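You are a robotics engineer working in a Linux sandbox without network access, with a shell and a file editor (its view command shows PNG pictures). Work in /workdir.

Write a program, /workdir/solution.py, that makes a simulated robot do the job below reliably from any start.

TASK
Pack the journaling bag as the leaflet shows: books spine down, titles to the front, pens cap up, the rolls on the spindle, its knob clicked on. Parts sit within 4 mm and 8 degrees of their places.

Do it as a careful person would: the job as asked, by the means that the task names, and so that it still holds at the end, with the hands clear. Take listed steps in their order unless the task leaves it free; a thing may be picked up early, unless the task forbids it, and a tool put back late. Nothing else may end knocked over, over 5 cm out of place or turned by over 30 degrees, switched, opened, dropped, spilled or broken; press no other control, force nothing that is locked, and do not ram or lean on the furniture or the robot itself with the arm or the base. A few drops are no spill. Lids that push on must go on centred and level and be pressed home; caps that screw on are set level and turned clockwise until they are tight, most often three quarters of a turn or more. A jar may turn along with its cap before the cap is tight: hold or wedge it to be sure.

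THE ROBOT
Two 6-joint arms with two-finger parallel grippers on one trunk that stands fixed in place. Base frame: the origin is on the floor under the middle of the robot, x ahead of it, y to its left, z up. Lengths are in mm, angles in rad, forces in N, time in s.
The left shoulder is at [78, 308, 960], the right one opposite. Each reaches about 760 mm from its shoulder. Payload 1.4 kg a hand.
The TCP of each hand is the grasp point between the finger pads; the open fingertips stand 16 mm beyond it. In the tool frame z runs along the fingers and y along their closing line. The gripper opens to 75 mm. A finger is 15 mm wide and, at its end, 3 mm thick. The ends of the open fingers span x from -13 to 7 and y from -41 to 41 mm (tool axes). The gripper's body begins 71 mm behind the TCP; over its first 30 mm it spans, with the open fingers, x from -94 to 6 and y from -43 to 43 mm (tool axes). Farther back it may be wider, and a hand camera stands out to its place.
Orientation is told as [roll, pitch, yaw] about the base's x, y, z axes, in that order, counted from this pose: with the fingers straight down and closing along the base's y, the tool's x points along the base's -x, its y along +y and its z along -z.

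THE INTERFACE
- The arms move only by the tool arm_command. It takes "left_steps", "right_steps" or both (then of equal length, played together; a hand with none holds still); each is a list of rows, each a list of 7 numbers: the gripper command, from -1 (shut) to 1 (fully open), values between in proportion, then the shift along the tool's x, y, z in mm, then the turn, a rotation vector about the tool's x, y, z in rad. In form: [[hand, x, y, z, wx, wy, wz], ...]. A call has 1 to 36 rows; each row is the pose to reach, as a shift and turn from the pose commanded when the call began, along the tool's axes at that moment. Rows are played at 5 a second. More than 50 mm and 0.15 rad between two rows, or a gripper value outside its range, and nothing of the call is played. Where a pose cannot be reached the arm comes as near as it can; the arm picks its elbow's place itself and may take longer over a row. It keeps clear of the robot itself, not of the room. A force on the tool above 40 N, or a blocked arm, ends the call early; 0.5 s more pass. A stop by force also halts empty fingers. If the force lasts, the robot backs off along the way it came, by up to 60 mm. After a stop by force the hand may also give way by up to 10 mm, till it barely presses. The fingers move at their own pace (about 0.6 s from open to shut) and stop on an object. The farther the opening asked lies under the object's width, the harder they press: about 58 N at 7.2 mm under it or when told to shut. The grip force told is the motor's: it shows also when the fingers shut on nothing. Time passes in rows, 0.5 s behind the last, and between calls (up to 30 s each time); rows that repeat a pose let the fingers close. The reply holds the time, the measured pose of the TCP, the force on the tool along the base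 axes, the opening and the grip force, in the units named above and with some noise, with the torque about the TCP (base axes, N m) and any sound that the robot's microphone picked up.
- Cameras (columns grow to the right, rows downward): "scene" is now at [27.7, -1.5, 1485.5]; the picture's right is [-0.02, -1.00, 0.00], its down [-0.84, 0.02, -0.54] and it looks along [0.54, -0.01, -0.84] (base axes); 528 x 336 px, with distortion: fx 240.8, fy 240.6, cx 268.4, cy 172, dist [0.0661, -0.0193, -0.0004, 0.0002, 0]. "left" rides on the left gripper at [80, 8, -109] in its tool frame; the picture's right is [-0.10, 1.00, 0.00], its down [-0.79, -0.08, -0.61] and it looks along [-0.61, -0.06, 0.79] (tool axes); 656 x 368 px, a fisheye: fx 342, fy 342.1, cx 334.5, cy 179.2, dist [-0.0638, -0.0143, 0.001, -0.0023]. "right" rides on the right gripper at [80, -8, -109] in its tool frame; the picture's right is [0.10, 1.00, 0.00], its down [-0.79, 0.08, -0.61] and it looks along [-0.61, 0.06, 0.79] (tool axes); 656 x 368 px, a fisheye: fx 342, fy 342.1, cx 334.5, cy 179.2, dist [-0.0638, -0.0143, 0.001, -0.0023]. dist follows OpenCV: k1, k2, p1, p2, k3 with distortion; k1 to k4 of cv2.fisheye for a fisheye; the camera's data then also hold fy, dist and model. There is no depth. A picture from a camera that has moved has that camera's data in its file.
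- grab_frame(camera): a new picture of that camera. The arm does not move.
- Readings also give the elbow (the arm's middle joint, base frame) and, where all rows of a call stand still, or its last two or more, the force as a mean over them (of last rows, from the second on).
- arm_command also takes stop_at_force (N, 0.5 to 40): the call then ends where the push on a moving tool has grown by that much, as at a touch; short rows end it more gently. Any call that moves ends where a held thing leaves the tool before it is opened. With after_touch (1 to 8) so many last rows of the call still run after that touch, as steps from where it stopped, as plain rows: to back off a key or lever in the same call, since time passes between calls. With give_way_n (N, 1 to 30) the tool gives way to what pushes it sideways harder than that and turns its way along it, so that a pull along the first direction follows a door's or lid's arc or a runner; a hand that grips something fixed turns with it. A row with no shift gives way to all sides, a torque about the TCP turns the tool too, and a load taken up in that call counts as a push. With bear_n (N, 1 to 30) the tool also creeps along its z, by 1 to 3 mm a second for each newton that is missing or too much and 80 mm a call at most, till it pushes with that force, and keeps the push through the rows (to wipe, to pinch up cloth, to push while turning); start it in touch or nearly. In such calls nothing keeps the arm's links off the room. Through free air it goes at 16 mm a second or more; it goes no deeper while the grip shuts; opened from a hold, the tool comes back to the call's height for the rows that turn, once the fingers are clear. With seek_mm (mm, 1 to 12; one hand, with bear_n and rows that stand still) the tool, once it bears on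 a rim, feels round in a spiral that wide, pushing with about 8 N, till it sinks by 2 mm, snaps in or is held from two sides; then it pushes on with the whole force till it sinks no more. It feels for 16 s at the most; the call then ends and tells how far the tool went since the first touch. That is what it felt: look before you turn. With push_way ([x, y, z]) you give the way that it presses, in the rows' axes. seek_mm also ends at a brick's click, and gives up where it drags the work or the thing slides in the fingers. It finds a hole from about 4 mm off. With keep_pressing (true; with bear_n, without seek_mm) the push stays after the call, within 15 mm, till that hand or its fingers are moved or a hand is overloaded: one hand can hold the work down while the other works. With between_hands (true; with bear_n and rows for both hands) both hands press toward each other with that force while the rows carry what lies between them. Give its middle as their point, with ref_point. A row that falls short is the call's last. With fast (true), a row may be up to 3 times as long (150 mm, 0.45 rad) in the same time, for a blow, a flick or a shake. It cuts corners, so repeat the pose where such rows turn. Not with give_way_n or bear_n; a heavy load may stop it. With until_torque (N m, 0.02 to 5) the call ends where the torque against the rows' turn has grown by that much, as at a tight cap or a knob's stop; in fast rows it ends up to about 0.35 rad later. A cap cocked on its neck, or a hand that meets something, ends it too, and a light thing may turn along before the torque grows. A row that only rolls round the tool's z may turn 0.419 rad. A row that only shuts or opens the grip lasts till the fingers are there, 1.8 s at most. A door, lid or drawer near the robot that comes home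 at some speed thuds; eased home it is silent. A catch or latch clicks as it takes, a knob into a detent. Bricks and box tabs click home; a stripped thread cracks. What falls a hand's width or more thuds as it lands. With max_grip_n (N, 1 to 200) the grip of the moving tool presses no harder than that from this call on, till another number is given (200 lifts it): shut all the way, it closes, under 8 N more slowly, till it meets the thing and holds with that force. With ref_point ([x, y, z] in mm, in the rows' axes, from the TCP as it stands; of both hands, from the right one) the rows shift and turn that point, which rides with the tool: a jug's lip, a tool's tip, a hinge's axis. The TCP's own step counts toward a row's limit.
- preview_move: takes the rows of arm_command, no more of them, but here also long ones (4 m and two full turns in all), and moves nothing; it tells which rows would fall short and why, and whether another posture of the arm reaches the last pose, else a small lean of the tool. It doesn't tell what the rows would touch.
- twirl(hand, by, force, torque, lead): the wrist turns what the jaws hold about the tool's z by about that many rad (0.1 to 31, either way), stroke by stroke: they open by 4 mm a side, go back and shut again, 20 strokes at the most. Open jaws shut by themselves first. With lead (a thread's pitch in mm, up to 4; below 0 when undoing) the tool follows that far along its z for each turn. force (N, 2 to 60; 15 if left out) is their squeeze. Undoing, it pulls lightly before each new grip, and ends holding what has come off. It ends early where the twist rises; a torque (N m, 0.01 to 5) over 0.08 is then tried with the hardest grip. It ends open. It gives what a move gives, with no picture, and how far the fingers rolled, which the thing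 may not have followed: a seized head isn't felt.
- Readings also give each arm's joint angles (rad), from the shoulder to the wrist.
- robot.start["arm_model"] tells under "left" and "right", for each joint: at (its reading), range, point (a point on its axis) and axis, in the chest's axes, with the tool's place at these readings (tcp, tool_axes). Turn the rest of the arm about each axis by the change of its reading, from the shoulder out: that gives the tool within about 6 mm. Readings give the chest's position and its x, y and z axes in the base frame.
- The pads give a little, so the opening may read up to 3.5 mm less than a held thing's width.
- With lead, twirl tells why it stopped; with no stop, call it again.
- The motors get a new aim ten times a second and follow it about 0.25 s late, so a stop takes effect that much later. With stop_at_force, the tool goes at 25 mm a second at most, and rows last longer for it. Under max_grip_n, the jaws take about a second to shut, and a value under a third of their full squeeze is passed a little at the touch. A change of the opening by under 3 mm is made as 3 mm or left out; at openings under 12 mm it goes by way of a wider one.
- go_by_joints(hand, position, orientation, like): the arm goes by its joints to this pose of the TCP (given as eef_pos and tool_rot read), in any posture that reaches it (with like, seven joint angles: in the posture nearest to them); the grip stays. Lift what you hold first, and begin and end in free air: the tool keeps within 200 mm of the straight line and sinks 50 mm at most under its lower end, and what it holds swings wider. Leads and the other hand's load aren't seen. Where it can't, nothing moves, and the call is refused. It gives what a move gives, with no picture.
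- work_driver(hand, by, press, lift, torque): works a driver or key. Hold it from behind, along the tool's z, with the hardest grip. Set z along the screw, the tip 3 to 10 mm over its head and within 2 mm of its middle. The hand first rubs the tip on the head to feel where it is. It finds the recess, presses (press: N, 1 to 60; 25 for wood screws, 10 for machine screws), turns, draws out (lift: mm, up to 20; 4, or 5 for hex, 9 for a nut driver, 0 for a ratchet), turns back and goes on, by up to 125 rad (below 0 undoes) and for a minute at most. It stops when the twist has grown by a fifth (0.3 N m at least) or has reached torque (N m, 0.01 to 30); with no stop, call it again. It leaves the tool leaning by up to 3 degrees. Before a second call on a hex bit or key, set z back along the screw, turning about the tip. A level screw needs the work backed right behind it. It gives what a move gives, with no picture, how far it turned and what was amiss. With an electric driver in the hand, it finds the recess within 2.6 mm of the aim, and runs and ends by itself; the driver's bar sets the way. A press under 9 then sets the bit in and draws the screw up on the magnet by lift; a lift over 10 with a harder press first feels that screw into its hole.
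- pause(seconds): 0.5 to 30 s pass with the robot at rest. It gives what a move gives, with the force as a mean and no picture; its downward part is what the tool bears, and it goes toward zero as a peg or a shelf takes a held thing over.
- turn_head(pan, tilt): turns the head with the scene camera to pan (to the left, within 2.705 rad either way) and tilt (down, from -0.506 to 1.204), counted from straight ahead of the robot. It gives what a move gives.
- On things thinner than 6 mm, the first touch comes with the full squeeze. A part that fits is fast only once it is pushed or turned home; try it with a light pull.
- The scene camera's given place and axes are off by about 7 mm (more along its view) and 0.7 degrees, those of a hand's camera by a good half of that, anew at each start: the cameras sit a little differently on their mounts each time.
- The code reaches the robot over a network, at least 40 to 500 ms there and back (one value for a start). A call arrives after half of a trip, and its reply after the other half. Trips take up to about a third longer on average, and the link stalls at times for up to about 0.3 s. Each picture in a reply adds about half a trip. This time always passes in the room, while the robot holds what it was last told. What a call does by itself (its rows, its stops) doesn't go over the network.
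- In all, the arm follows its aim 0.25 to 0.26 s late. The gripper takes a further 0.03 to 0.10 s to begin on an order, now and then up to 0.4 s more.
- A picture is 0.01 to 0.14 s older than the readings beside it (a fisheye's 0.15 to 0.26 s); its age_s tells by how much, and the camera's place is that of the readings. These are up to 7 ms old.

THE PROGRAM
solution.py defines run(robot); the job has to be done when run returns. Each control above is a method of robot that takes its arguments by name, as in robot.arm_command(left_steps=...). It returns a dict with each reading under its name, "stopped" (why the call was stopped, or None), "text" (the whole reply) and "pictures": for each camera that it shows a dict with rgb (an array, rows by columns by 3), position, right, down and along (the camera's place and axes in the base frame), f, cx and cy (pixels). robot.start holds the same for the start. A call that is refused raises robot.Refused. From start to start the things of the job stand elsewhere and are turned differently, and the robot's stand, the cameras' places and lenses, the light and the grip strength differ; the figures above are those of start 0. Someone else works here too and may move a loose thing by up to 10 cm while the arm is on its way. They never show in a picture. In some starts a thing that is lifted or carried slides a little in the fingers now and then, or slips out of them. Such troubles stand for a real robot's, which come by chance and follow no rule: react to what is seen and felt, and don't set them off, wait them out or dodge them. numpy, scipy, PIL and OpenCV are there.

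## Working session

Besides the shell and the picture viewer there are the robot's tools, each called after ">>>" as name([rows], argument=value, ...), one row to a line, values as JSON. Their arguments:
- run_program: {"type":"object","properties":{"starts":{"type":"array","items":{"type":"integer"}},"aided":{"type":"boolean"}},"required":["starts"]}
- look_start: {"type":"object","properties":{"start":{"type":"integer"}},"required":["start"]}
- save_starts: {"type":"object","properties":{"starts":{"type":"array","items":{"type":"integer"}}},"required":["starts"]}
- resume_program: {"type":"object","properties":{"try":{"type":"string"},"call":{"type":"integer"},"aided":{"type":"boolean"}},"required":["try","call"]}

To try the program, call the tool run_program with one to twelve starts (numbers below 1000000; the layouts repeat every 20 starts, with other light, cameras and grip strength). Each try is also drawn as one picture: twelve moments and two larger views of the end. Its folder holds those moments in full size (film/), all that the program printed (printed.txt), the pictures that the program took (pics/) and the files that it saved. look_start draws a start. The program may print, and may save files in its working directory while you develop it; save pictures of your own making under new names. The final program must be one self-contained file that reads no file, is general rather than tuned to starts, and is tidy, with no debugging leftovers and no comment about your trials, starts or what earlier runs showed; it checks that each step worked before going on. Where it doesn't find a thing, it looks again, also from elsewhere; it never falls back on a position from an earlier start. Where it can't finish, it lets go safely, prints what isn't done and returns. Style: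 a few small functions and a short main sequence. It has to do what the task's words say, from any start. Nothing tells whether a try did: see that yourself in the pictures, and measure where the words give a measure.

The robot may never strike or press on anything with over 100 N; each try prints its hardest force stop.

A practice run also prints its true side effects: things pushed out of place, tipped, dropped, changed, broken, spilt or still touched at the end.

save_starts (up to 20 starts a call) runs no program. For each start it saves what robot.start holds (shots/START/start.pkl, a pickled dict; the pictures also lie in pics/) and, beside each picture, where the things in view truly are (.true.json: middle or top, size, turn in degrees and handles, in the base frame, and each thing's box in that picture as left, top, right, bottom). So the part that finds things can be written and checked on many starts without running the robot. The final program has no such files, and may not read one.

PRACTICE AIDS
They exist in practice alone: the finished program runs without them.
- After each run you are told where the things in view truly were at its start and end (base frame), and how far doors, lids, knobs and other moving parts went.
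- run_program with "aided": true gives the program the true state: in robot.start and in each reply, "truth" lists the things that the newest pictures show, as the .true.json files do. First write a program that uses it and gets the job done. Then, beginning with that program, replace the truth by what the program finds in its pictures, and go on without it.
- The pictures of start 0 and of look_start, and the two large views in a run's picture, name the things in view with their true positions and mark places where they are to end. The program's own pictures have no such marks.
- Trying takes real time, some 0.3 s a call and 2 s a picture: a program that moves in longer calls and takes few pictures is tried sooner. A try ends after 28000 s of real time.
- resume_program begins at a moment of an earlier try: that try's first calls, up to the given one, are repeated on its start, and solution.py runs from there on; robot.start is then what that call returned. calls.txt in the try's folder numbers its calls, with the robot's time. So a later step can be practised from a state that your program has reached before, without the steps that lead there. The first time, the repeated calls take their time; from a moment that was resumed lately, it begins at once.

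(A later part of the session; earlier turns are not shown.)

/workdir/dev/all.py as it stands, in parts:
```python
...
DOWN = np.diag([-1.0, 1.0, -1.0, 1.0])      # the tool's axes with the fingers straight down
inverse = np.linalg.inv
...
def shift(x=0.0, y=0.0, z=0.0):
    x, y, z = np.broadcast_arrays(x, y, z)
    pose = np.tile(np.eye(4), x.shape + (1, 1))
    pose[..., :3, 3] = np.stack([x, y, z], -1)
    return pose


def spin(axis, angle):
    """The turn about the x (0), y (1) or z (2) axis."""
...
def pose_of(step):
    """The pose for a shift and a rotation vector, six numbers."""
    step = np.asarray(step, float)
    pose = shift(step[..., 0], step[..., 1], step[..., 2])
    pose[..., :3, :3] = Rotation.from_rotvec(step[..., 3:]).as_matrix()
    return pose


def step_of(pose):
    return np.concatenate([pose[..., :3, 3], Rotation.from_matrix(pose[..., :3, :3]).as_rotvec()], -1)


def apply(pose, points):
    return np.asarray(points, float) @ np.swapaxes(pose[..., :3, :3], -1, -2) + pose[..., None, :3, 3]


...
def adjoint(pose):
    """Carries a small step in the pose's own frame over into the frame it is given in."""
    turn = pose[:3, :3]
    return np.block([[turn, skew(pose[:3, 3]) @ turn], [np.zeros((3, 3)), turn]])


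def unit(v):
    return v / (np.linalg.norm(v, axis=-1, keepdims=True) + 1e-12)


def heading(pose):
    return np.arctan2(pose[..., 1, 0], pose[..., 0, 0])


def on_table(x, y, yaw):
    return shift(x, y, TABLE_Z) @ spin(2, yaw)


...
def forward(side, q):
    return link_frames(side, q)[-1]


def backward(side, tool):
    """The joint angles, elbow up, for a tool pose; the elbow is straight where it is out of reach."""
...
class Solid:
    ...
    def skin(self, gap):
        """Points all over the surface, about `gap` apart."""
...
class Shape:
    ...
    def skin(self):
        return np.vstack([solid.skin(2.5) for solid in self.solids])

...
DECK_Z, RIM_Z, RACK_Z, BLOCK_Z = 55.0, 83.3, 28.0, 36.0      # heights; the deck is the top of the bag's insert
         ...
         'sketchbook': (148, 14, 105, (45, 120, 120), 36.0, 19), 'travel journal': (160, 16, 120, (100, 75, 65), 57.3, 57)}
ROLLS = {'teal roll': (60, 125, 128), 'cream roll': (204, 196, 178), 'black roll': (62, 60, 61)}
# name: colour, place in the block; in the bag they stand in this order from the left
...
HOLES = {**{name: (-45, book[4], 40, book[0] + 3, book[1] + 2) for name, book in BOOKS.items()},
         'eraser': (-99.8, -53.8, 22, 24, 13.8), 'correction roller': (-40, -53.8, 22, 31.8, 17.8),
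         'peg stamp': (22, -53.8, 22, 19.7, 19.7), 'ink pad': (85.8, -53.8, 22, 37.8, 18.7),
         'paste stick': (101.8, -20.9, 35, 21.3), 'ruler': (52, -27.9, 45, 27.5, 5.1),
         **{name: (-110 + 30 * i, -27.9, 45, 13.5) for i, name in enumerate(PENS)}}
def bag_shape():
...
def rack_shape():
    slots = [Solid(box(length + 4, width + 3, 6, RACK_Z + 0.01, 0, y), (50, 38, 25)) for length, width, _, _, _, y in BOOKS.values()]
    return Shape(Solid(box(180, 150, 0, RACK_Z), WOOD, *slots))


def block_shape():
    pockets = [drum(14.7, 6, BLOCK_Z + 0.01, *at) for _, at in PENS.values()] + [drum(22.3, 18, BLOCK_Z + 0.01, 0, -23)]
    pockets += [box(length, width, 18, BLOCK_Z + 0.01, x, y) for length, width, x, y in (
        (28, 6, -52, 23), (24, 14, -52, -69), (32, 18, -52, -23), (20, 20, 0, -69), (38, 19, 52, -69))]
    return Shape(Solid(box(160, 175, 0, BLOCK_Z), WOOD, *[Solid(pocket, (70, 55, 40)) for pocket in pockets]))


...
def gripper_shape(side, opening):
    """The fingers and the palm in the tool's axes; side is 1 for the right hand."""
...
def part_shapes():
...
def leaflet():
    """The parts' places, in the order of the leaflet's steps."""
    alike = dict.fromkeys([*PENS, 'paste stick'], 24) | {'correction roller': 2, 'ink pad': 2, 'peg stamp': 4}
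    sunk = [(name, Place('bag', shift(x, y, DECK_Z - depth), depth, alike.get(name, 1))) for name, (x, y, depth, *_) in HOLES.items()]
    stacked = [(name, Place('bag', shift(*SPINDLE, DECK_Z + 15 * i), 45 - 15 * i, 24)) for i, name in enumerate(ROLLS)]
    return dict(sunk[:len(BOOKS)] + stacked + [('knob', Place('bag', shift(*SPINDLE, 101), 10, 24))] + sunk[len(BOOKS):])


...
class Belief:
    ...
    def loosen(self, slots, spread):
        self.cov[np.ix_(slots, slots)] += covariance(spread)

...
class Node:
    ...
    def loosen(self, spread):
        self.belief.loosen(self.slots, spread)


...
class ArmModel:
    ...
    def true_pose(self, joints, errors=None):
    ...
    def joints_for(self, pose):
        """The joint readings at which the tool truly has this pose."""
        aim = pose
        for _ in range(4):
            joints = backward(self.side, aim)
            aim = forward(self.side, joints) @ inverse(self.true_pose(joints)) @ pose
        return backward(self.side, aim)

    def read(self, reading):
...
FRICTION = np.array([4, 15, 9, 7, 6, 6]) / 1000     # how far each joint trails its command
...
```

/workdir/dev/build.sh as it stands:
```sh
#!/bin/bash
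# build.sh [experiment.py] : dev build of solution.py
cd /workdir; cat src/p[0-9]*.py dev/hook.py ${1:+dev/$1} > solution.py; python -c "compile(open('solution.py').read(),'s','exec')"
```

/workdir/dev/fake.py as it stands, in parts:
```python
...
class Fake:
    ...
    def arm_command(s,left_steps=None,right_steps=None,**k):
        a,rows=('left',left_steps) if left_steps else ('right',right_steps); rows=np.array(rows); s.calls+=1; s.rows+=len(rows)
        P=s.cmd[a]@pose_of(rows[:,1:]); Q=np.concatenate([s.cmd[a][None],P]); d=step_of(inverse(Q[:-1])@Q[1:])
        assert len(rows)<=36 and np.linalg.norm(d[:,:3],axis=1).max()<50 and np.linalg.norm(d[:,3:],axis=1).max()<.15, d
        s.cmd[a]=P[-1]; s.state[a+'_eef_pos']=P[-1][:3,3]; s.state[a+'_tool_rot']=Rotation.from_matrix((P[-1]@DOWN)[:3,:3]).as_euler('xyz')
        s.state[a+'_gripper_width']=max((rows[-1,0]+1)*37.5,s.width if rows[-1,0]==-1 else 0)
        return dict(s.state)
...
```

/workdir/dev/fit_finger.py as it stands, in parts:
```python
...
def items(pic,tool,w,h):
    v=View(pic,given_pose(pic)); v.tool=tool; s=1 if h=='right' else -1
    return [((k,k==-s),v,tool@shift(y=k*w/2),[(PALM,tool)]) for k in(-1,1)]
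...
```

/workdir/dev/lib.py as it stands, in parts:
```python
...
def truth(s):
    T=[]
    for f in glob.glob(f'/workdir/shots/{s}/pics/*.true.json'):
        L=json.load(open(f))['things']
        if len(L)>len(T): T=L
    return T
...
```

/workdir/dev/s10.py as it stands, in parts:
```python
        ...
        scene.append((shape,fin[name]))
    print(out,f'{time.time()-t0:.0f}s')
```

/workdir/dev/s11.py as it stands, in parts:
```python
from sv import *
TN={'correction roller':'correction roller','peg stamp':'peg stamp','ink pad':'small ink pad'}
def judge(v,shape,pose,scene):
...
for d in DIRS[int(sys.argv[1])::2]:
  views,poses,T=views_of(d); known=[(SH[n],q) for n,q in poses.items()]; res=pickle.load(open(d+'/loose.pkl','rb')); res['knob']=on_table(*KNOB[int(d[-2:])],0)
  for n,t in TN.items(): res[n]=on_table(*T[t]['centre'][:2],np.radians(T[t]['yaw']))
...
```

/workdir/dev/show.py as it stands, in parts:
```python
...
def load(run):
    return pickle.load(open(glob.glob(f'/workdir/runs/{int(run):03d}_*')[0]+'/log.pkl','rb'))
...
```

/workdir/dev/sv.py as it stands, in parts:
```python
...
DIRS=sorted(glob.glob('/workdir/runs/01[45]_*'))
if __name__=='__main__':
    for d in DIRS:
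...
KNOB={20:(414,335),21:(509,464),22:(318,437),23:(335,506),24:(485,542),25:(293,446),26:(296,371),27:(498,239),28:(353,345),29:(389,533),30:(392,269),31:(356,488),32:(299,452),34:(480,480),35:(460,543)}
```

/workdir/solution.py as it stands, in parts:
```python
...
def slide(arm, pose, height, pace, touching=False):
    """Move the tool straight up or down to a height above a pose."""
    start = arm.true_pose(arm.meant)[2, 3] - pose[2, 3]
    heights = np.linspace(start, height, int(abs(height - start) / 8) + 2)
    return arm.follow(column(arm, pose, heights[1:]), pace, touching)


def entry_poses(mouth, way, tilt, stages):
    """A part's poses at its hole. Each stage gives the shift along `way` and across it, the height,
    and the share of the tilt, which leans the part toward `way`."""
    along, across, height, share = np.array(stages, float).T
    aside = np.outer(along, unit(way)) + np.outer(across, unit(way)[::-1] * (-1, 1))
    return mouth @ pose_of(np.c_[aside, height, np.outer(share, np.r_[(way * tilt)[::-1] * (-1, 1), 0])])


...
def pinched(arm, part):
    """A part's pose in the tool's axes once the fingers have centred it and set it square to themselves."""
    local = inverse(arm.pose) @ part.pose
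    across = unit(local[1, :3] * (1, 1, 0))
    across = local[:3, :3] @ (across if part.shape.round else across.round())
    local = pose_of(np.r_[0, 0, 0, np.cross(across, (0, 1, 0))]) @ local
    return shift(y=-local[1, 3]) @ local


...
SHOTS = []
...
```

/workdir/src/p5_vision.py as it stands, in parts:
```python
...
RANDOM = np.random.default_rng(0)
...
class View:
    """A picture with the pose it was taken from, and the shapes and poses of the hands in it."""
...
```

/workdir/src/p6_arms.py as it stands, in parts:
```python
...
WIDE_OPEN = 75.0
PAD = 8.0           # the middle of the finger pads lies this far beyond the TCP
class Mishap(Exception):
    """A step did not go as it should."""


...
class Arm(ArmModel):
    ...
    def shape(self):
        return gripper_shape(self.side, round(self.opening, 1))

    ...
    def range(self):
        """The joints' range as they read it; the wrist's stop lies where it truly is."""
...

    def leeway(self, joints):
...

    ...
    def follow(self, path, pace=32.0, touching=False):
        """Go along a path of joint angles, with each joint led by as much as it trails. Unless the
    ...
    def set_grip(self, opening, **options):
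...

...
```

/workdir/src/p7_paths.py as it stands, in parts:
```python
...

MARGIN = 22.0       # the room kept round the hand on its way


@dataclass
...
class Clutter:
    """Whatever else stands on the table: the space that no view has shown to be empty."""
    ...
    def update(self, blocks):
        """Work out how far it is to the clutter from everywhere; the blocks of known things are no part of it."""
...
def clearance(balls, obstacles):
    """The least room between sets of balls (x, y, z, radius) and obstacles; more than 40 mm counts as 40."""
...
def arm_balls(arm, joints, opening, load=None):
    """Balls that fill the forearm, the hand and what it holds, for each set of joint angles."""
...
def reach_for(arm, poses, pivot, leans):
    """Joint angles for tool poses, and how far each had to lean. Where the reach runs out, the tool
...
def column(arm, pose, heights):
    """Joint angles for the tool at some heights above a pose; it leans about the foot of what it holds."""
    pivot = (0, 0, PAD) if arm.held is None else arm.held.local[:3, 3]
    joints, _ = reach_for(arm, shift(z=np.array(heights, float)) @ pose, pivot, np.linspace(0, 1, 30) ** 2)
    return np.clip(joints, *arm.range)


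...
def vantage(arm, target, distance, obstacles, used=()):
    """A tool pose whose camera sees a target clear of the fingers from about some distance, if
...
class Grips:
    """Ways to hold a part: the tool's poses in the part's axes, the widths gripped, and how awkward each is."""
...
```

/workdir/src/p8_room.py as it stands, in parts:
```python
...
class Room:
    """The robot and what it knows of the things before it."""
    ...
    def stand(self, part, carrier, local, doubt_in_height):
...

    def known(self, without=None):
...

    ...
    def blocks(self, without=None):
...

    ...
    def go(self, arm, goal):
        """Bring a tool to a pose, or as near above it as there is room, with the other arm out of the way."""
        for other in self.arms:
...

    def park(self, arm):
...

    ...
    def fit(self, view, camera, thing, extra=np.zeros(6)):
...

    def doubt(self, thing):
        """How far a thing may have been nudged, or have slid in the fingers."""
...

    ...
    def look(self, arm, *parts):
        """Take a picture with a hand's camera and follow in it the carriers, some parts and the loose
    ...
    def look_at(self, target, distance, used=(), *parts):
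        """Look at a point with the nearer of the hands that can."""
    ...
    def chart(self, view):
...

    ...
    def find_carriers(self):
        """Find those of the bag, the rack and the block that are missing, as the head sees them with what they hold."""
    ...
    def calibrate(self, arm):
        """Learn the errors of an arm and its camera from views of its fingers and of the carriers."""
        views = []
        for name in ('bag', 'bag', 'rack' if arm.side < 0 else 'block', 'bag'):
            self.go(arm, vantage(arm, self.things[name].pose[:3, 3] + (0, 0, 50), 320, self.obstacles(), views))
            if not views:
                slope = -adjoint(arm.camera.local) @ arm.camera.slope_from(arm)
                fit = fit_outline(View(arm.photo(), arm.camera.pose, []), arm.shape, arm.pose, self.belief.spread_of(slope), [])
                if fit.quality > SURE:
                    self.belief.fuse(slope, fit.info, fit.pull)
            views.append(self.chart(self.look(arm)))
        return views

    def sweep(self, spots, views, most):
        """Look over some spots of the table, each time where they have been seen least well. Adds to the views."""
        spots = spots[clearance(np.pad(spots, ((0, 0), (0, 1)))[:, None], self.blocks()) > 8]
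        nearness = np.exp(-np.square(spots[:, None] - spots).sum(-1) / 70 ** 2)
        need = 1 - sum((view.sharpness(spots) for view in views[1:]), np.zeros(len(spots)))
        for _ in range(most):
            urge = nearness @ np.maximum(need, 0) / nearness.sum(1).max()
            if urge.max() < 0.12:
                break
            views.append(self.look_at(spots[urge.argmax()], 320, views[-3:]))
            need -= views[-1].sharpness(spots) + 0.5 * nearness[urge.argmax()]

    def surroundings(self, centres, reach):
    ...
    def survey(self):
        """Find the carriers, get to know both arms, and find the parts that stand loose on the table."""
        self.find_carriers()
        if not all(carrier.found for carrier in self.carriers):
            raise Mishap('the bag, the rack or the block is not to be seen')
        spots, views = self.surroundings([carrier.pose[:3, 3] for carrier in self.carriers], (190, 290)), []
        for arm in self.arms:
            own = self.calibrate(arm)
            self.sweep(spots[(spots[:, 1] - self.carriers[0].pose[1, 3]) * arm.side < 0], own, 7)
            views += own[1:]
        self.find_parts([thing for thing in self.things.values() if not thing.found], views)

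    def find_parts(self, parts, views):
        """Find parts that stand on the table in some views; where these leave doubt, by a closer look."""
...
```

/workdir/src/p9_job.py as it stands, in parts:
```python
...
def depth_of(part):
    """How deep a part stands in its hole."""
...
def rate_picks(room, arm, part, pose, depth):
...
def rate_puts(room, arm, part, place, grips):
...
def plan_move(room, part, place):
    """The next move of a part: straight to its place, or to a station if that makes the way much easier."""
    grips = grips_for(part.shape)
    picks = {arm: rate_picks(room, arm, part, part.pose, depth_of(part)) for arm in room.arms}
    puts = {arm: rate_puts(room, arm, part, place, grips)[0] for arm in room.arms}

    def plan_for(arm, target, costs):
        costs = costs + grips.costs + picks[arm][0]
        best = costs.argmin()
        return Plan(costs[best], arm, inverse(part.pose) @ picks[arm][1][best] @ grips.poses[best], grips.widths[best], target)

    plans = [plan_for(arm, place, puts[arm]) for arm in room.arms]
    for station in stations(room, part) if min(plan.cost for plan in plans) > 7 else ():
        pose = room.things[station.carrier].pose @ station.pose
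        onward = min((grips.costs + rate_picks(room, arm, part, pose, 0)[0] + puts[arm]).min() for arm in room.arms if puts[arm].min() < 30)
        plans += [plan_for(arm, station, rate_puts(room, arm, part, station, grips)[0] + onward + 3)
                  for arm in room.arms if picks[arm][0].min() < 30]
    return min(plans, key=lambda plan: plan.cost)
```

```bash
cd /workdir; cat >> src/p9_job.py <<'E'


# ---------------------------------------------------------------- taking a part

def confirm(room, arm, *things):
    """Look with a hand, and make sure that some things are where they are thought to be."""
    shown = room.look(arm, *things).shown
    for thing in things:
        if thing not in shown:
            raise Mishap(f'the {thing.name} is not where it was', thing)


def slide(arm, pose, height, pace, touching=False):
    """Move the tool straight up or down to a height above a pose."""
    start = arm.true_pose(arm.meant)[2, 3] - pose[2, 3]
    heights = np.linspace(start, height, int(abs(height - start) / 8) + 2)
    arm.follow(column(arm, pose, heights[1:]), pace, touching)


def pinched(arm, part):
    """A part's pose in the tool's axes once the fingers have centred it and set it square to themselves."""
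    local = inverse(arm.pose) @ part.pose
    across = unit(local[1, :3] * (1, 1, 0))
    across = local[:3, :3] @ (across if part.shape.round else across.round())
    local = shift(z=PAD) @ pose_of(np.r_[0, 0, 0, np.cross(across, (0, 1, 0))]) @ shift(z=-PAD) @ local
    return shift(y=-local[1, 3]) @ local


def take(room, part, plan):
    """Grip a part and lift it clear of its hole."""
    arm, depth = plan.arm, depth_of(part)
    arm.asked = min(plan.width + 16, WIDE_OPEN)
    room.go(arm, part.pose @ plan.grip)
    confirm(room, arm, part)
    for retreat in (12, 12, 0):
        slide(arm, part.pose @ plan.grip, 0, 14)
        confirm(room, arm, part)
        miss = apply(inverse(part.pose @ plan.grip) @ arm.pose, [(0, 0, PAD)])[0] - (0, 0, PAD)
        if (np.abs(miss) < (3, 4, 4)).all() or not retreat:
            break
        slide(arm, part.pose @ plan.grip, retreat, 14)
    local = pinched(arm, part)
    arm.set_grip(0, max_grip_n=20 if part.name in ROLLS else 200)
    if not max(1, plan.width - 6) < arm.opening < plan.width + 4:
        raise Mishap(f'the grip on the {part.name} has failed', part)
    part.put(local, adjoint(inverse(local)) * (0.8, 0.2, 0.8, 0.003, 0.012, 0.003), arm)
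    arm.held, arm.gripped = part, arm.opening
    slide(arm, arm.true_pose(arm.meant), depth + 15, 10)
    confirm(room, arm, part)


# ---------------------------------------------------------------- setting a part into its place

def entry_poses(mouth, way, tilt, stages):
    """A part's poses at its hole. Each stage gives the shift along `way` and across it, the height,
    and the share of the tilt, which leans the part toward `way`."""
    along, across, height, share = np.array(stages, float).T
    aside = np.outer(along, unit(way)) + np.outer(across, unit(way)[::-1] * (-1, 1))
    return mouth @ pose_of(np.c_[aside, height, np.outer(share, np.r_[(way * tilt)[::-1] * (-1, 1), 0])])


def choose_tilt(room, arm, mouth):
    """The way to lean a part, how far about each axis, and how far to draw its foot back, so that
    one edge of the foot leads into the hole."""
    part, obstacles, options = arm.held, [room.clutter, *room.blocks()], []
    foot = np.ptp(part.shape.skin[part.shape.skin[:, 2] < 1, :2], axis=0)
    shares = (1, 0.7, 0.45, 0) if part.name in HOLES else (0,)
    for angle, share in itertools.product(np.arange(1, 9, 1 if part.shape.round else 2) * np.pi / 4, shares):
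        way, tilt, back = np.sqrt(2) * np.array([np.cos(angle), np.sin(angle)]), share * np.minimum(0.14, 2.8 / foot), 3 * share ** 0.6
        joints = arm.joints_for(entry_poses(mouth, way, tilt, [(-back, 0, 8, 1), (back, 0, 0, 1.1)]) @ inverse(part.local))
        balls = arm_balls(arm, joints, arm.opening, part)
        room_left = clearance(balls[:, balls[1, :, 2] > mouth[2, 3] + 12], obstacles).min()
        cost = np.exp((2 - room_left) / 2) + np.exp(-arm.leeway(joints).min() / 0.05) - 2 * share
        options.append((cost + RANDOM.uniform(0, 0.2), way, tilt, back))
    return min(options, key=lambda option: option[0])[1:]


class Insertion:
    """A held part on its way into a place."""

    def __init__(self, room, arm, place):
        self.room, self.arm, self.part, self.carrier = room, arm, arm.held, room.things[place.carrier]
        held = Grips(inverse(self.part.local)[None], np.array([arm.opening]), np.zeros(1))
        (self.cost,), (pose,), (self.gap,) = rate_puts(room, arm, self.part, place, held)
        self.seat, self.depth = inverse(self.carrier.pose) @ pose, place.depth

    @property
    def mouth(self):
        return self.carrier.pose @ self.seat @ shift(z=self.depth)

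    @property
    def tool(self):
        """The tool's pose with the part's foot in the hole's mouth."""
        return self.mouth @ inverse(self.part.local)

    @property
    def offset(self):
        return (inverse(self.mouth) @ self.part.pose)[:3, 3]

    def move(self, way, tilt, stages, pace, touching=True):
        tools = entry_poses(self.mouth, way, tilt, stages) @ inverse(self.part.local)
        self.arm.follow(reach_for(self.arm, tools, self.part.local[:3, 3], LEANS)[0], pace, touching)

    def enter(self):
        """Set the part's foot on the hole, draw it across until it drops in, and right the part. Tells whether it went in."""
        way, tilt, back = choose_tilt(self.room, self.arm, self.mouth)
        self.move(way, tilt, [(0, 0, np.clip(self.offset[2], 12, 30), 0), (-back, 0, 9, 1)], 7, touching=False)
        confirm(self.room, self.arm, self.carrier, self.part)
        self.move(way, tilt, [(-back, 0, 3, 1), (-back, 0, -7, 1)], 3)
        if not back:
            confirm(self.room, self.arm, self.carrier, self.part)
            way = -self.offset[:2]
        pull = 5 + np.linalg.norm(self.part.local[:3, 3]) / 20 + RANDOM.uniform(-2, 4)
        if back or self.offset[2] > -3:
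            self.move(way, tilt, [(pull, 0, -7, 1), (pull, 5, -7, 1), (pull, -5, -7, 1), (pull, 0, -9, 1), (0.4 * pull, 0, -11, 0)], 5)
        self.move(way, tilt, [(0, 0, -14, 0)], 5)
        return self.offset[2] < -min(5, self.depth / 4)

    def sink(self):
        """Push the part down as far as the hand can go with it. Tells whether it got there."""
        for extra in (0 if self.gap else 5, 12, 20):
            slide(self.arm, self.tool, self.gap - self.depth - extra, 6, touching=True)
            if self.offset[2] < self.gap - self.depth + 4:
                return True
        return False

    def click(self):
        """Press the part on ever harder. Tells whether it has clicked."""
        for extra in range(10, 90, 10):
            slide(self.arm, self.tool, -self.depth - extra, 5, touching=True)
            clicked = 'click' in self.arm.reply['text'].lower()
            if clicked or self.arm.force[2] > 32:
                break
        slide(self.arm, self.tool, -self.depth - 4, 10, touching=True)
        return clicked

    def carry_out(self):
        self.room.go(self.arm, self.tool)
        confirm(self.room, self.arm, self.carrier, self.part)
        for _ in range(8):
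            if (not self.depth or self.enter()) and (self.click() if self.part.name == 'knob' and self.depth else self.sink()):
                return
            slide(self.arm, self.tool, 12, 7, touching=True)
            self.part.loosen(0.3 * self.room.doubt(self.part))
        raise Mishap(f'the {self.part.name} does not go in')


def release(room, arm):
    """Open the fingers as wide as there is room for, and lift them clear."""
    part, arm.held = arm.held, None
    openings = arm.opening + np.array([20, 14, 10, 7])
    roomy = [clearance(arm_balls(arm, arm.joints, opening), room.obstacles(part)[1:]) > 2 for opening in openings[:-1]]
    arm.set_grip(openings[np.argmax(roomy + [True])])
    slide(arm, arm.true_pose(arm.meant), 50, 12)


def put(room, arm, place):
    """Set the held part into a place, let go of it and see how it stands."""
    insertion = Insertion(room, arm, place)
    insertion.carry_out()
    part, carrier = insertion.part, insertion.carrier
    room.stand(part, carrier, insertion.seat, 2)
    release(room, arm)
    confirm(room, arm, carrier, part)


def is_packed(part):
    place = leaflet()[part.name]
    if not part.found or part.carrier is None or part.carrier.name != place.carrier:
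        return False
    error = inverse(place.pose) @ part.local
    return np.linalg.norm(apply(error, [part.shape.centre])[0] - part.shape.centre) < 3.5 and error[2, 2] > np.cos(np.radians(7))


# ---------------------------------------------------------------- the job

def holder(room, part):
    return part.carrier if part.carrier in room.arms else None


def recover(room, mishap):
    """Get the hands clear after a mishap, and give up the place of the thing that is in doubt."""
    print(f'Trying again: {mishap}.')
    for arm in room.arms:
        if arm.held and arm.opening < 0.6 * arm.gripped:
            room.lose(arm.held)
            arm.held = None
        if not arm.parked:
            if not arm.held and not arm.asked:
                arm.set_grip(arm.opening + 12)
            slide(arm, arm.pose, 60, 12, touching=True)
    if mishap.thing and mishap.thing.carrier not in room.arms:
        room.lose(mishap.thing)


def pack(room, part):
    """Bring a part to its place in the bag, by way of a station if need be. Tells whether it is there."""
    place, target = leaflet()[part.name], None
    for _ in range(10):
        try:
            room.find_again(part)
            if is_packed(part):
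                return True
            if part.carrier not in room.arms:
                plan = plan_move(room, part, place)
                take(room, part, plan)
                target = plan.place
            put(room, part.carrier, target)
        except Mishap as mishap:
            recover(room, mishap)
    return is_packed(part)


def run(robot):
    room = Room(robot)
    room.survey()
    for name in leaflet():
        if not pack(room, room.things[name]):
            print(f'Not done: {name}')
            break
    for arm in room.arms:
        room.park(arm)
E
python - <<'E'
p='/workdir/src/p9_job.py'; s=open(p).read()
s=s.replace('''def holder(room, part):
    return part.carrier if part.carrier in room.arms else None


''','')
s=s.replace('''        onward = min((grips.costs + rate_picks(room, arm, part, pose, 0)[0] + puts[arm]).min() for arm in room.arms if puts[arm].min() < 30)
''','''        onward = min([(grips.costs + rate_picks(room, arm, part, pose, 0)[0] + puts[arm]).min()
                      for arm in room.arms if puts[arm].min() < 30], default=np.inf)
''')
open(p,'w').write(s)
p='/workdir/src/p6_arms.py'; s=open(p).read()
s=s.replace('''    """A step did not go as it should."""
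''','''    """A step did not go as it should; `thing` is the one whose place is in doubt since."""

    def __init__(self, message, thing=None):
        super().__init__(message)
        self.thing = thing
''')
open(p,'w').write(s)
p='/workdir/src/p7_paths.py'; s=open(p).read()
s=s.replace("pivot, np.linspace(0, 1, 30) ** 2)","pivot, LEANS)")
s=s.replace("MARGIN = 22.0       # the room kept round the hand on its way\n","MARGIN = 22.0       # the room kept round the hand on its way\nLEANS = np.linspace(0, 1, 30) ** 2\n")
open(p,'w').write(s)
p='/workdir/src/p8_room.py'; s=open(p).read()
s=s.replace('''        views = []
        for name in ('bag', 'bag', 'rack' if arm.side < 0 else 'block', 'bag'):
            self.go(arm, vantage(arm, self.things[name].pose[:3, 3] + (0, 0, 50), 320, self.obstacles(), views))
''','''        views = []
        for name in ('bag', 'bag', 'rack' if arm.side < 0 else 'block', 'bag'):
            pose = vantage(arm, self.things[name].pose[:3, 3] + (0, 0, 50), 320, self.obstacles(), views)
            if pose is None:
                continue
            self.go(arm, pose)
''')
s+='''
    def lose(self, thing):
        """Give up a thing's place; where it was last is kept as the first place to look."""
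        if thing.carrier in self.arms:
            thing.put(thing.pose, np.zeros(6))
        thing.found = False

    def stands_at(self, part, carrier, local):
        """Tells whether a closer look shows a part at a place in a carrier."""
        self.stand(part, carrier, local, 4)
        views = []
        for _ in range(2):
            views.append(self.look_at(apply(part.pose, [part.shape.centre * (1, 1, 1.6)])[0], 240, views, part))
            if carrier not in views[-1].shown:
                raise Mishap(f'the {carrier.name} is not where it was', carrier)
            if part in views[-1].shown:
                return True
        part.found = False
        return False

    def find_again(self, part):
        """Find the carriers that are missing, and a part: first where it was last, then ever farther round."""
        missing = [carrier for carrier in self.carriers if not carrier.found]
        self.find_carriers()
        for carrier in missing:
            if not carrier.found or carrier not in self.look_at(carrier.pose[:3, 3] + (0, 0, 50), 320).shown:
                raise Mishap(f'the {carrier.name} is not to be seen', carrier)
        if part.found:
            return
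        last = part.pose[:3, 3]
        if part.carrier and self.stands_at(part, part.carrier, part.local):
            return
        for centres, reach, most in (([last], 130, 4), ([carrier.pose[:3, 3] for carrier in self.carriers], (230, 330), 16)):
            views = []
            self.sweep(self.surroundings(centres, reach), views, most)
            self.find_parts([part], views)
            if part.found:
                return
        raise Mishap(f'the {part.name} is not to be seen')
'''
s=s.replace("for view in views[1:]), np.zeros(len(spots)))","for view in views), np.zeros(len(spots)))")
s=s.replace("            own = self.calibrate(arm)\n","            own = self.calibrate(arm)[1:]\n").replace("views += own[1:]","views += own")
open(p,'w').write(s)
E
cat > dev/hook.py <<'E'


# ================================================================ development hook
import pickle, time, traceback, sys, os
np.set_printoptions(suppress=True, linewidth=170, precision=1)
LOG = []; REAL = {}; SHOTS = []; LASTFIT = []; STATE = {}
NOTES = open('notes.txt', 'w') if 'run_path' in __name__ else sys.stdout
def say(*a): print(f'[{len(LOG)}]', *a, flush=True, file=NOTES)
class Spy:
    def __init__(s, robot): s.r, s.start, s.Refused = robot, robot.start, robot.Refused
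    def __getattr__(s, name):
        if name.startswith('__'): raise AttributeError(name)
        def call(**kw):
            t0 = time.time(); r = getattr(s.r, name)(**kw); REAL[name] = REAL.get(name, 0) + time.time() - t0
            slim = dict(r)
            if 'pictures' in r: slim['pictures'] = {k: {**p, 'rgb': None} for k, p in r['pictures'].items()}
            LOG.append((name, kw, slim)); s.last = r
            for line in r.get('text', '').split('\n'):
                if any(w in line.lower() for w in ('sound', 'click', 'thud', 'heard', 'microphone', 'left the', 'slip')): say('TEXT', line[:200])
            if r.get('stopped'): say('STOPPED', r['stopped'])
            return r
        return call
    def __reduce__(s): return (int, (0,))
def wrap(owner, name, after=None, before=None):
    old = getattr(owner, name) if not isinstance(owner, dict) else owner[name]
    def new(*a, **k):
        if before: before(*a, **k)
        r = old(*a, **k)
        if after: after(r, *a, **k)
        return r
    setattr(owner, name, new) if not isinstance(owner, dict) else owner.__setitem__(name, new)
wrap(Room, 'fit', lambda fit, *a: LASTFIT.append(fit))
def after_track(ok, room, view, camera, thing):
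    if not SHOTS or SHOTS[-1]['call'] != len(LOG): SHOTS.append(dict(call=len(LOG), fits={}))
    s = SHOTS[-1]; fit = LASTFIT[0] if len(LASTFIT) == 1 or LASTFIT[-1].quality < LASTFIT[0].quality else LASTFIT[-1]
    s['fits'][thing.name] = (fit.quality, fit.length, max([f.step for f in LASTFIT if f.quality > 0.9 * fit.quality] or [fit.step], key=np.linalg.norm), LASTFIT[0].quality); LASTFIT.clear()
    s['camera'] = camera.pose; s['poses'] = {t.name: t.pose for t in room.known()}; s['arms'] = [(a.side, a.opening, a.pose) for a in room.arms]
wrap(Room, 'track', after_track)
def fits(named=()): return ' '.join(f"{n[:6]}:{f'{q0:.2f}>' if q > q0 * 1.07 else ''}{q:.2f}/{l:.0f}/{np.linalg.norm(st[:3]):.1f}" for n, (q, l, st, q0) in SHOTS[-1]['fits'].items() if l > 60 or n in named)
wrap(Room, 'look', lambda r, room, arm, *p: say('  look', arm.name[0], fits([t.name for t in p])))
wrap(globals(), 'appraise', lambda r, views, shape, pose, scene: r[0] > 0.25 and say('  appraise', len(views), f'{shape.radius:.0f} {r[0]:.2f}', r[1][:2, 3]))
wrap(Room, 'find_parts', lambda r, room, parts, views: [say('found' if t.found else 'MISSING', t.name, t.pose[:2, 3], np.degrees(heading(t.pose)).round()) for t in parts])
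wrap(globals(), 'plan_move', lambda p, room, part, place: say('PLAN', part.name, p.arm.name, f'{p.cost:.1f} w{p.width:.0f}', p.grip[:3, 3], p.grip[:3, 2], p.place.carrier, p.place.pose[:2, 3]))
wrap(globals(), 'take', lambda r, room, part, plan: say('taken', f'{plan.arm.opening:.1f}', step_of(inverse(plan.grip) @ inverse(part.local)) * (1, 1, 1, 57, 57, 57)))
def offs(i): s = step_of(inverse(i.mouth) @ i.part.pose); return f'xyz {s[:3]} deg {np.degrees(s[3:])} F {i.arm.force}'
wrap(Insertion, '__init__', lambda r, i, *a: say('insertion', f'cost {i.cost:.1f} gap {i.gap}'))
wrap(Insertion, 'move', lambda r, i, way, tilt, stages, *a, **k: say('   move', np.array(stages[-1], float), way, np.degrees(tilt), offs(i)))
wrap(Insertion, 'enter', lambda r, i: say('ENTER', i.part.name, r))
wrap(Insertion, 'sink', lambda r, i: say('SINK', i.part.name, r, offs(i)))
wrap(Insertion, 'click', lambda r, i: say('CLICK', r, offs(i)))
wrap(globals(), 'slide', lambda r, arm, pose, height, pace, touching=False: touching and say('   slide', height, f'{(arm.pose - pose)[:3, 3]}', arm.force))
wrap(globals(), 'recover', None, lambda room, m: say('MISHAP', m))
def after_pack(ok, room, part):
    e = step_of(inverse(leaflet()[part.name].pose) @ part.local); say('PACKED' if ok else 'FAILED', part.name, e[:3], np.degrees(e[3:5])); dump()
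wrap(globals(), 'pack', after_pack, lambda room, part: (say('=====', part.name), checkpoint(room)))
def register():
    import types
    m = types.ModuleType('<run_path>'); m.__dict__.update(globals()); sys.modules['<run_path>'] = m
def checkpoint(room):
    if 'run_path' in __name__:
        register(); keep = room.clutter.points, {n: t.shape for n, t in room.things.items()}; room.clutter.points = None
        for t in room.things.values(): t.shape = None
        pickle.dump(room, open(f'ck_{len(LOG)}.pkl', 'wb')); room.clutter.points = keep[0]
        for n, t in room.things.items(): t.shape = keep[1][n]
def restore(robot, folder, call):
    register(); room = pickle.load(open(f'/workdir/runs/{folder}/ck_{call}.pkl', 'rb'))
    room.robot = robot; LOG.extend([None] * call); room.clutter.points = Clutter().points
    shapes = {'bag': bag_shape(), 'rack': rack_shape(), 'block': block_shape()} | part_shapes()
    for n, t in room.things.items(): t.shape = shapes[n]
    for a in room.arms: a.robot = robot
    return room
def dump():
    if 'run_path' in __name__: pickle.dump(dict(start={k: v for k, v in STATE['start'].items() if k != 'pictures'}, log=LOG, shots=SHOTS), open('log.pkl', 'wb'))
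_run = run
def run(robot):
    spy = Spy(robot); t0 = time.time(); STATE['start'] = robot.start
    try: globals().get('experiment', _run)(spy)
    except BaseException: traceback.print_exc(file=sys.stdout); traceback.print_exc(file=NOTES)
    print(f'end real {time.time() - t0:.0f}s cpu {time.process_time():.0f}s rss {__import__("resource").getrusage(0).ru_maxrss // 1000}', {k: round(v) for k, v in REAL.items()})
    dump()
E
cd dev; cat > t14.py <<'E'
# offline: the whole job on a kinematic robot with perfect sight
from sv import *
from fake import Fake
import lib
TN={'correction roller':'correction roller','peg stamp':'peg stamp','small ink pad':'ink pad'}
def setup(d):
    V,T,D=survey(d); n=int(d[-2:]); f=Fake(n%20); room=Room(f)
    mk=lambda s,p:View(p,s['camera'],[(gripper_shape(a,round(w,1)),q) for a,w,q in s['arms']])
    for c in room.carriers: c.put(V[-1][0]['poses'][c.name],np.zeros(6))
    L=pickle.load(open(d+'/loose.pkl','rb')); L['knob']=on_table(*KNOB[n],0)
    if n==35: L['black roll']=on_table(376,430,0)
    for t in truth(n%20):
        if t['name'] in TN: L[TN[t['name']]]=on_table(*t['middle'][:2],np.radians(t['turn']))
    for k,p in L.items(): room.things[k].put(p,np.zeros(6))
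    for e in V: room.chart(mk(*e))
    return room,f
if __name__=='__main__':
  for i in sys.argv[1:]:
    d=DIRS[int(i)]; room,f=setup(d); out=[]; t0=time.time()
    for name,place in leaflet().items():
        part=room.things[name]
        if not part.found: out.append(name+' ???'); continue
        for k in range(3):
            p=plan_move(room,part,place); out.append(f"{name[:4]}:{p.arm.name[0]}{p.cost:.0f}{'' if p.place is place else '>'}")
            room.stand(part,room.things[p.place.carrier],p.place.pose,1)
            if p.place is place: break
    print(d[-2:],' '.join(out),f'{time.time()-t0:.0f}s',flush=True)
E
python - <<'E'
import json,pickle
print(json.load(open('/workdir/shots/0/pics/000_scene.true.json'))['things'][-1])
print({k:v[:2,3].round() for k,v in pickle.load(open('/workdir/runs/015_start28/loose.pkl','rb')).items()})
E
```

```text
{'name': 'small ink pad', 'centre': [502.0, -504.0, 777.0], 'size': [36.0, 17.0, 54.0], 'yaw': 123.0, 'tilt': 0, 'foot_top_z': [750.0, 804.0], 'box': [395, 154, 412, 170]}
{'correction roller': array([ 507., -351.]), 'ink pad': array([ 274., -514.]), 'peg stamp': array([ 264., -250.]), 'cream roll': array([345., 281.]), 'teal roll': array([431., 278.]), 'black roll': array([469., 359.]), 'knob': array([288.,  35.])}
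```

```bash
cd /workdir/dev; export OMP_NUM_THREADS=1 OPENBLAS_NUM_THREADS=1
sed -i "s/t\['middle'\]\[:2\],np.radians(t\['turn'\])/t['centre'][:2],np.radians(t['yaw'])/" t14.py
(timeout 550 python t14.py 0 1 2 3 4 5 6 7 > /tmp/a.txt 2>&1 &  timeout 550 python t14.py 8 9 10 11 12 13 14 > /tmp/b.txt 2>&1; wait); cat /tmp/a.txt /tmp/b.txt
```

```text
20 tick:r1 pock:r4 sket:r6 trav:l7 teal:l9> teal:r4 crea:r2 blac:l8> blac:r3 knob:l5> knob:r1 eras:r1 corr:r1 peg :r3 ink :r18 past:r1 rule:r1 red :r1 oran:r1 gree:r2 blue:r2 purp:r1 22s
21 tick:l2 pock:l4 sket:l7 trav:l10 teal:l2 crea:l2 blac:l2 knob:l2 eras:r2 corr:r15 peg :r1 ink :r12> ink :l3 past:r1 rule:r1 red :r2 oran:r3 gree:r2 blue:r2 purp:r1 19s
22 tick:l1 pock:l3 sket:l3 trav:l3 teal:l2 crea:l2 blac:l2 knob:l1 eras:r1 corr:r16 peg :r2 ink :r4 past:r1 rule:r1 red :r1 oran:r1 gree:r1 blue:r1 purp:r1 17s
23 tick:l1 pock:l3 sket:l3 trav:l3 teal:l1 crea:l1 blac:l2 knob:l1 eras:r1 corr:r1 peg :r4 ink :r12 past:r1 rule:r1 red :r1 oran:r1 gree:r1 blue:r1 purp:r1 17s
24 tick:l1 pock:l3 sket:l4 trav:l4 teal:l2 crea:l3 blac:l2 knob:l2 eras:l3 corr:r2 peg :r1 ink :r5 past:r1 rule:r1 red :r1 oran:r2 gree:r3 blue:r2 purp:r2 16s
25 tick:l1 pock:l3 sket:l3 trav:l3 teal:l2 crea:l2 blac:l2 knob:l1 eras:r1 corr:r2 peg :r3 ink :r1 past:r1 rule:r1 red :r1 oran:r1 gree:r1 blue:r1 purp:r1 17s
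26 tick:l1 pock:l3 sket:l3 trav:l3 teal:l2 crea:l2 blac:l2 knob:l1 eras:r1 corr:r1 peg :r1 ink :r16 past:r1 rule:r1 red :r1 oran:r1 gree:r1 blue:r1 purp:r1 18s
27 tick:r2 pock:l4 sket:l6 trav:l5 teal:l9> teal:r4 crea:r2 blac:l9> blac:r4 knob:r2 eras:r1 corr:r74 peg :r4 ink :r3 past:r1 rule:r1 red :r1 oran:r1 gree:r1 blue:r1 purp:r1 21s
28 tick:r1 pock:r3 sket:r4 trav:r3 teal:l8> teal:r3 crea:r2 blac:l8> blac:r3 knob:l3 eras:r1 corr:r1 peg :r1 ink :r7 past:r1 rule:r1 red :r1 oran:r1 gree:r1 blue:r1 purp:r1 21s
29 tick:l1 pock:l3 sket:l3 trav:l3 teal:l1 crea:l1 blac:l1 knob:l1 eras:l1 corr:r2 peg :r1 ink :r4 past:r1 rule:r1 red :r2 oran:r2 gree:r1 blue:r1 purp:r1 16s
30 tick:r1 pock:r3 sket:r4 trav:r3 teal:l8> teal:r3 crea:l8> crea:r3 blac:l8> blac:r3 knob:r2 eras:r1 corr:r2 peg :r1 ink :r4 past:r1 rule:r1 red :r1 oran:r1 gree:r1 blue:r1 purp:r1 20s
31 tick:l1 pock:l3 sket:l3 trav:l3 teal:l2 crea:l2 blac:l2 knob:l1 eras:r1 corr:r1 peg :r2 ink :r1 past:r1 rule:r1 red :r1 oran:r1 gree:r1 blue:r1 purp:r1 16s
32 tick:l1 pock:l3 sket:l3 trav:l3 teal:l1 crea:l1 blac:l2 knob:l1 eras:r1 corr:r1 peg :l1 ink :r5 past:r1 rule:r1 red :r1 oran:r1 gree:r1 blue:r1 purp:r1 16s
34 tick:l1 pock:l3 sket:l4 trav:l4 teal:l2 crea:l2 blac:l2 knob:l2 eras:r1 corr:r3 peg :r16 ink :r37 past:r1 rule:r1 red :r1 oran:r1 gree:r2 blue:r1 purp:r1 20s
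35 tick:l1 pock:l3 sket:l4 trav:l6 teal:l1 crea:l1 blac:l1 knob:l1 eras:l2 corr:r18 peg :r4 ink :r5 past:r1 rule:r1 red :l4 oran:r4 gree:r3 blue:r2 purp:r2 19s
```

```bash
cd /workdir/dev; export OMP_NUM_THREADS=1 OPENBLAS_NUM_THREADS=1
cat > t15.py <<'E'
# offline: the whole job on a kinematic robot with perfect sight
from t14 import *
import types
room,f=setup(DIRS[int(sys.argv[1])]); t0=time.time()
def look(arm,*parts): return types.SimpleNamespace(shown=list(room.things.values()))
room.look=look
_take=lib.take
def take(room,part,plan): f.width=plan.width-2; _take(room,part,plan)
lib.take=take
for name in leaflet():
    print(name,pack(room,room.things[name]),f.calls,f.rows,f'{time.time()-t0:.0f}',flush=True)
E
timeout 550 python t15.py 0 2>&1 | tail -30
```

```text
Trying again: the left arm is held up.
Trying again: the left arm is held up.
travel journal False 72 588 10
Trying again: the left arm is held up.
Trying again: the left arm is held up.
Trying again: the left arm is held up.
Trying again: the left arm is held up.
Trying again: the left arm is held up.
Trying again: the left arm is held up.
Trying again: the left arm is held up.
Trying again: the left arm is held up.
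Trying again: the left arm is held up.
Trying again: the left arm is held up.
teal roll False 93 743 22
Trying again: the right arm is held up.
Trying again: the right arm is held up.
Trying again: the right arm is held up.
Traceback (most recent call last):
  File "/workdir/dev/t15.py", line 11, in <module>
    print(name,pack(room,room.things[name]),f.calls,f.rows,f'{time.time()-t0:.0f}',flush=True)
               ~~~~^^^^^^^^^^^^^^^^^^^^^^^^
  File "/workdir/dev/all.py", line 1655, in pack
    put(room, part.carrier, target)
    ~~~^^^^^^^^^^^^^^^^^^^^^^^^^^^^
  File "/workdir/dev/all.py", line 1610, in put
    insertion = Insertion(room, arm, place)
  File "/workdir/dev/all.py", line 1533, in __init__
    self.room, self.arm, self.part, self.carrier = room, arm, arm.held, room.things[place.carrier]
                                                                                    ^^^^^^^^^^^^^
AttributeError: 'NoneType' object has no attribute 'carrier'
```

```bash
cd /workdir/dev; export OMP_NUM_THREADS=1 OPENBLAS_NUM_THREADS=1
python - <<'E'
s=open('fake.py').read()
s=s.replace("s.cmd[a]=P[-1]; s.state[a+'_eef_pos']=P[-1][:3,3]; s.state[a+'_tool_rot']=Rotation.from_matrix((P[-1]@DOWN)[:3,:3]).as_euler('xyz')",
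"""side=1 if a=='right' else -1; q=s.__dict__.setdefault('q',{}).get(a,backward(side,s.cmd[a]))
        for c in backward(side,P): q=np.clip(q,c-FRICTION,c+FRICTION)
        s.q[a]=q; M=forward(side,q)
        s.cmd[a]=P[-1]; s.state[a+'_eef_pos']=M[:3,3]; s.state[a+'_tool_rot']=Rotation.from_matrix((M@DOWN)[:3,:3]).as_euler('xyz')""")
open('fake.py','w').write(s)
E
timeout 550 python t15.py 0 2>&1 | tail -30
```

```text
ticket album True 13 141 1
pocket diary True 25 240 2
sketchbook True 37 341 3
travel journal True 50 494 4
teal roll True 71 704 7
cream roll True 82 806 7
black roll True 103 1039 10
Trying again: the knob does not go in.
Trying again: the knob does not go in.
Trying again: the knob does not go in.
Trying again: the knob does not go in.
Trying again: the knob does not go in.
Trying again: the knob does not go in.
Trying again: the knob does not go in.
Trying again: the knob does not go in.
Trying again: the knob does not go in.
knob False 1071 7395 19
eraser True 1083 7510 20
correction roller True 1095 7611 21
peg stamp True 1107 7747 22
ink pad True 1119 7883 24
paste stick True 1131 7998 26
ruler True 1143 8123 26
red pen True 1155 8256 28
orange pen True 1168 8425 31
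green pen True 1180 8569 33
blue pen True 1192 8717 35
purple pen True 1204 8867 37
```

```bash
cd /workdir; sed -i 's/    for _ in range(10):\n        try/XX/' src/p9_job.py; python - <<'E'
p='/workdir/src/p9_job.py'; s=open(p).read()
s=s.replace("    for _ in range(10):\n        try:","    for _ in range(TRIES):\n        try:")
s=s.replace("# ---------------------------------------------------------------- the job\n","# ---------------------------------------------------------------- the job\n\nTRIES = 10\n\n")
open(p,'w').write(s)
E
cat > dev/e5.py <<'E'

TRIES = 4
def experiment(robot):
    room = Room(robot); room.survey(); failed = []
    for name in leaflet():
        part = room.things[name]
        if not pack(room, part):
            failed.append(name)
            if part.carrier in room.arms:
                arm = part.carrier; room.go(arm, room.things['rack'].pose @ shift(z=RACK_Z + 30) @ inverse(part.pose) @ spin(2, heading(part.pose)) @ np.eye(4) @ arm.pose) if False else None
                release(room, arm); room.lose(part)
    print('failed', failed)
    for arm in room.arms: room.park(arm)
E
sed -i 's/; room.go(arm, room.things.*if False else None//' dev/e5.py; cat dev/e5.py; dev/build.sh e5.py
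```

```text
TRIES = 4
def experiment(robot):
    room = Room(robot); room.survey(); failed = []
    for name in leaflet():
        part = room.things[name]
        if not pack(room, part):
            failed.append(name)
            if part.carrier in room.arms:
                arm = part.carrier
                release(room, arm); room.lose(part)
    print('failed', failed)
    for arm in room.arms: room.park(arm)
```

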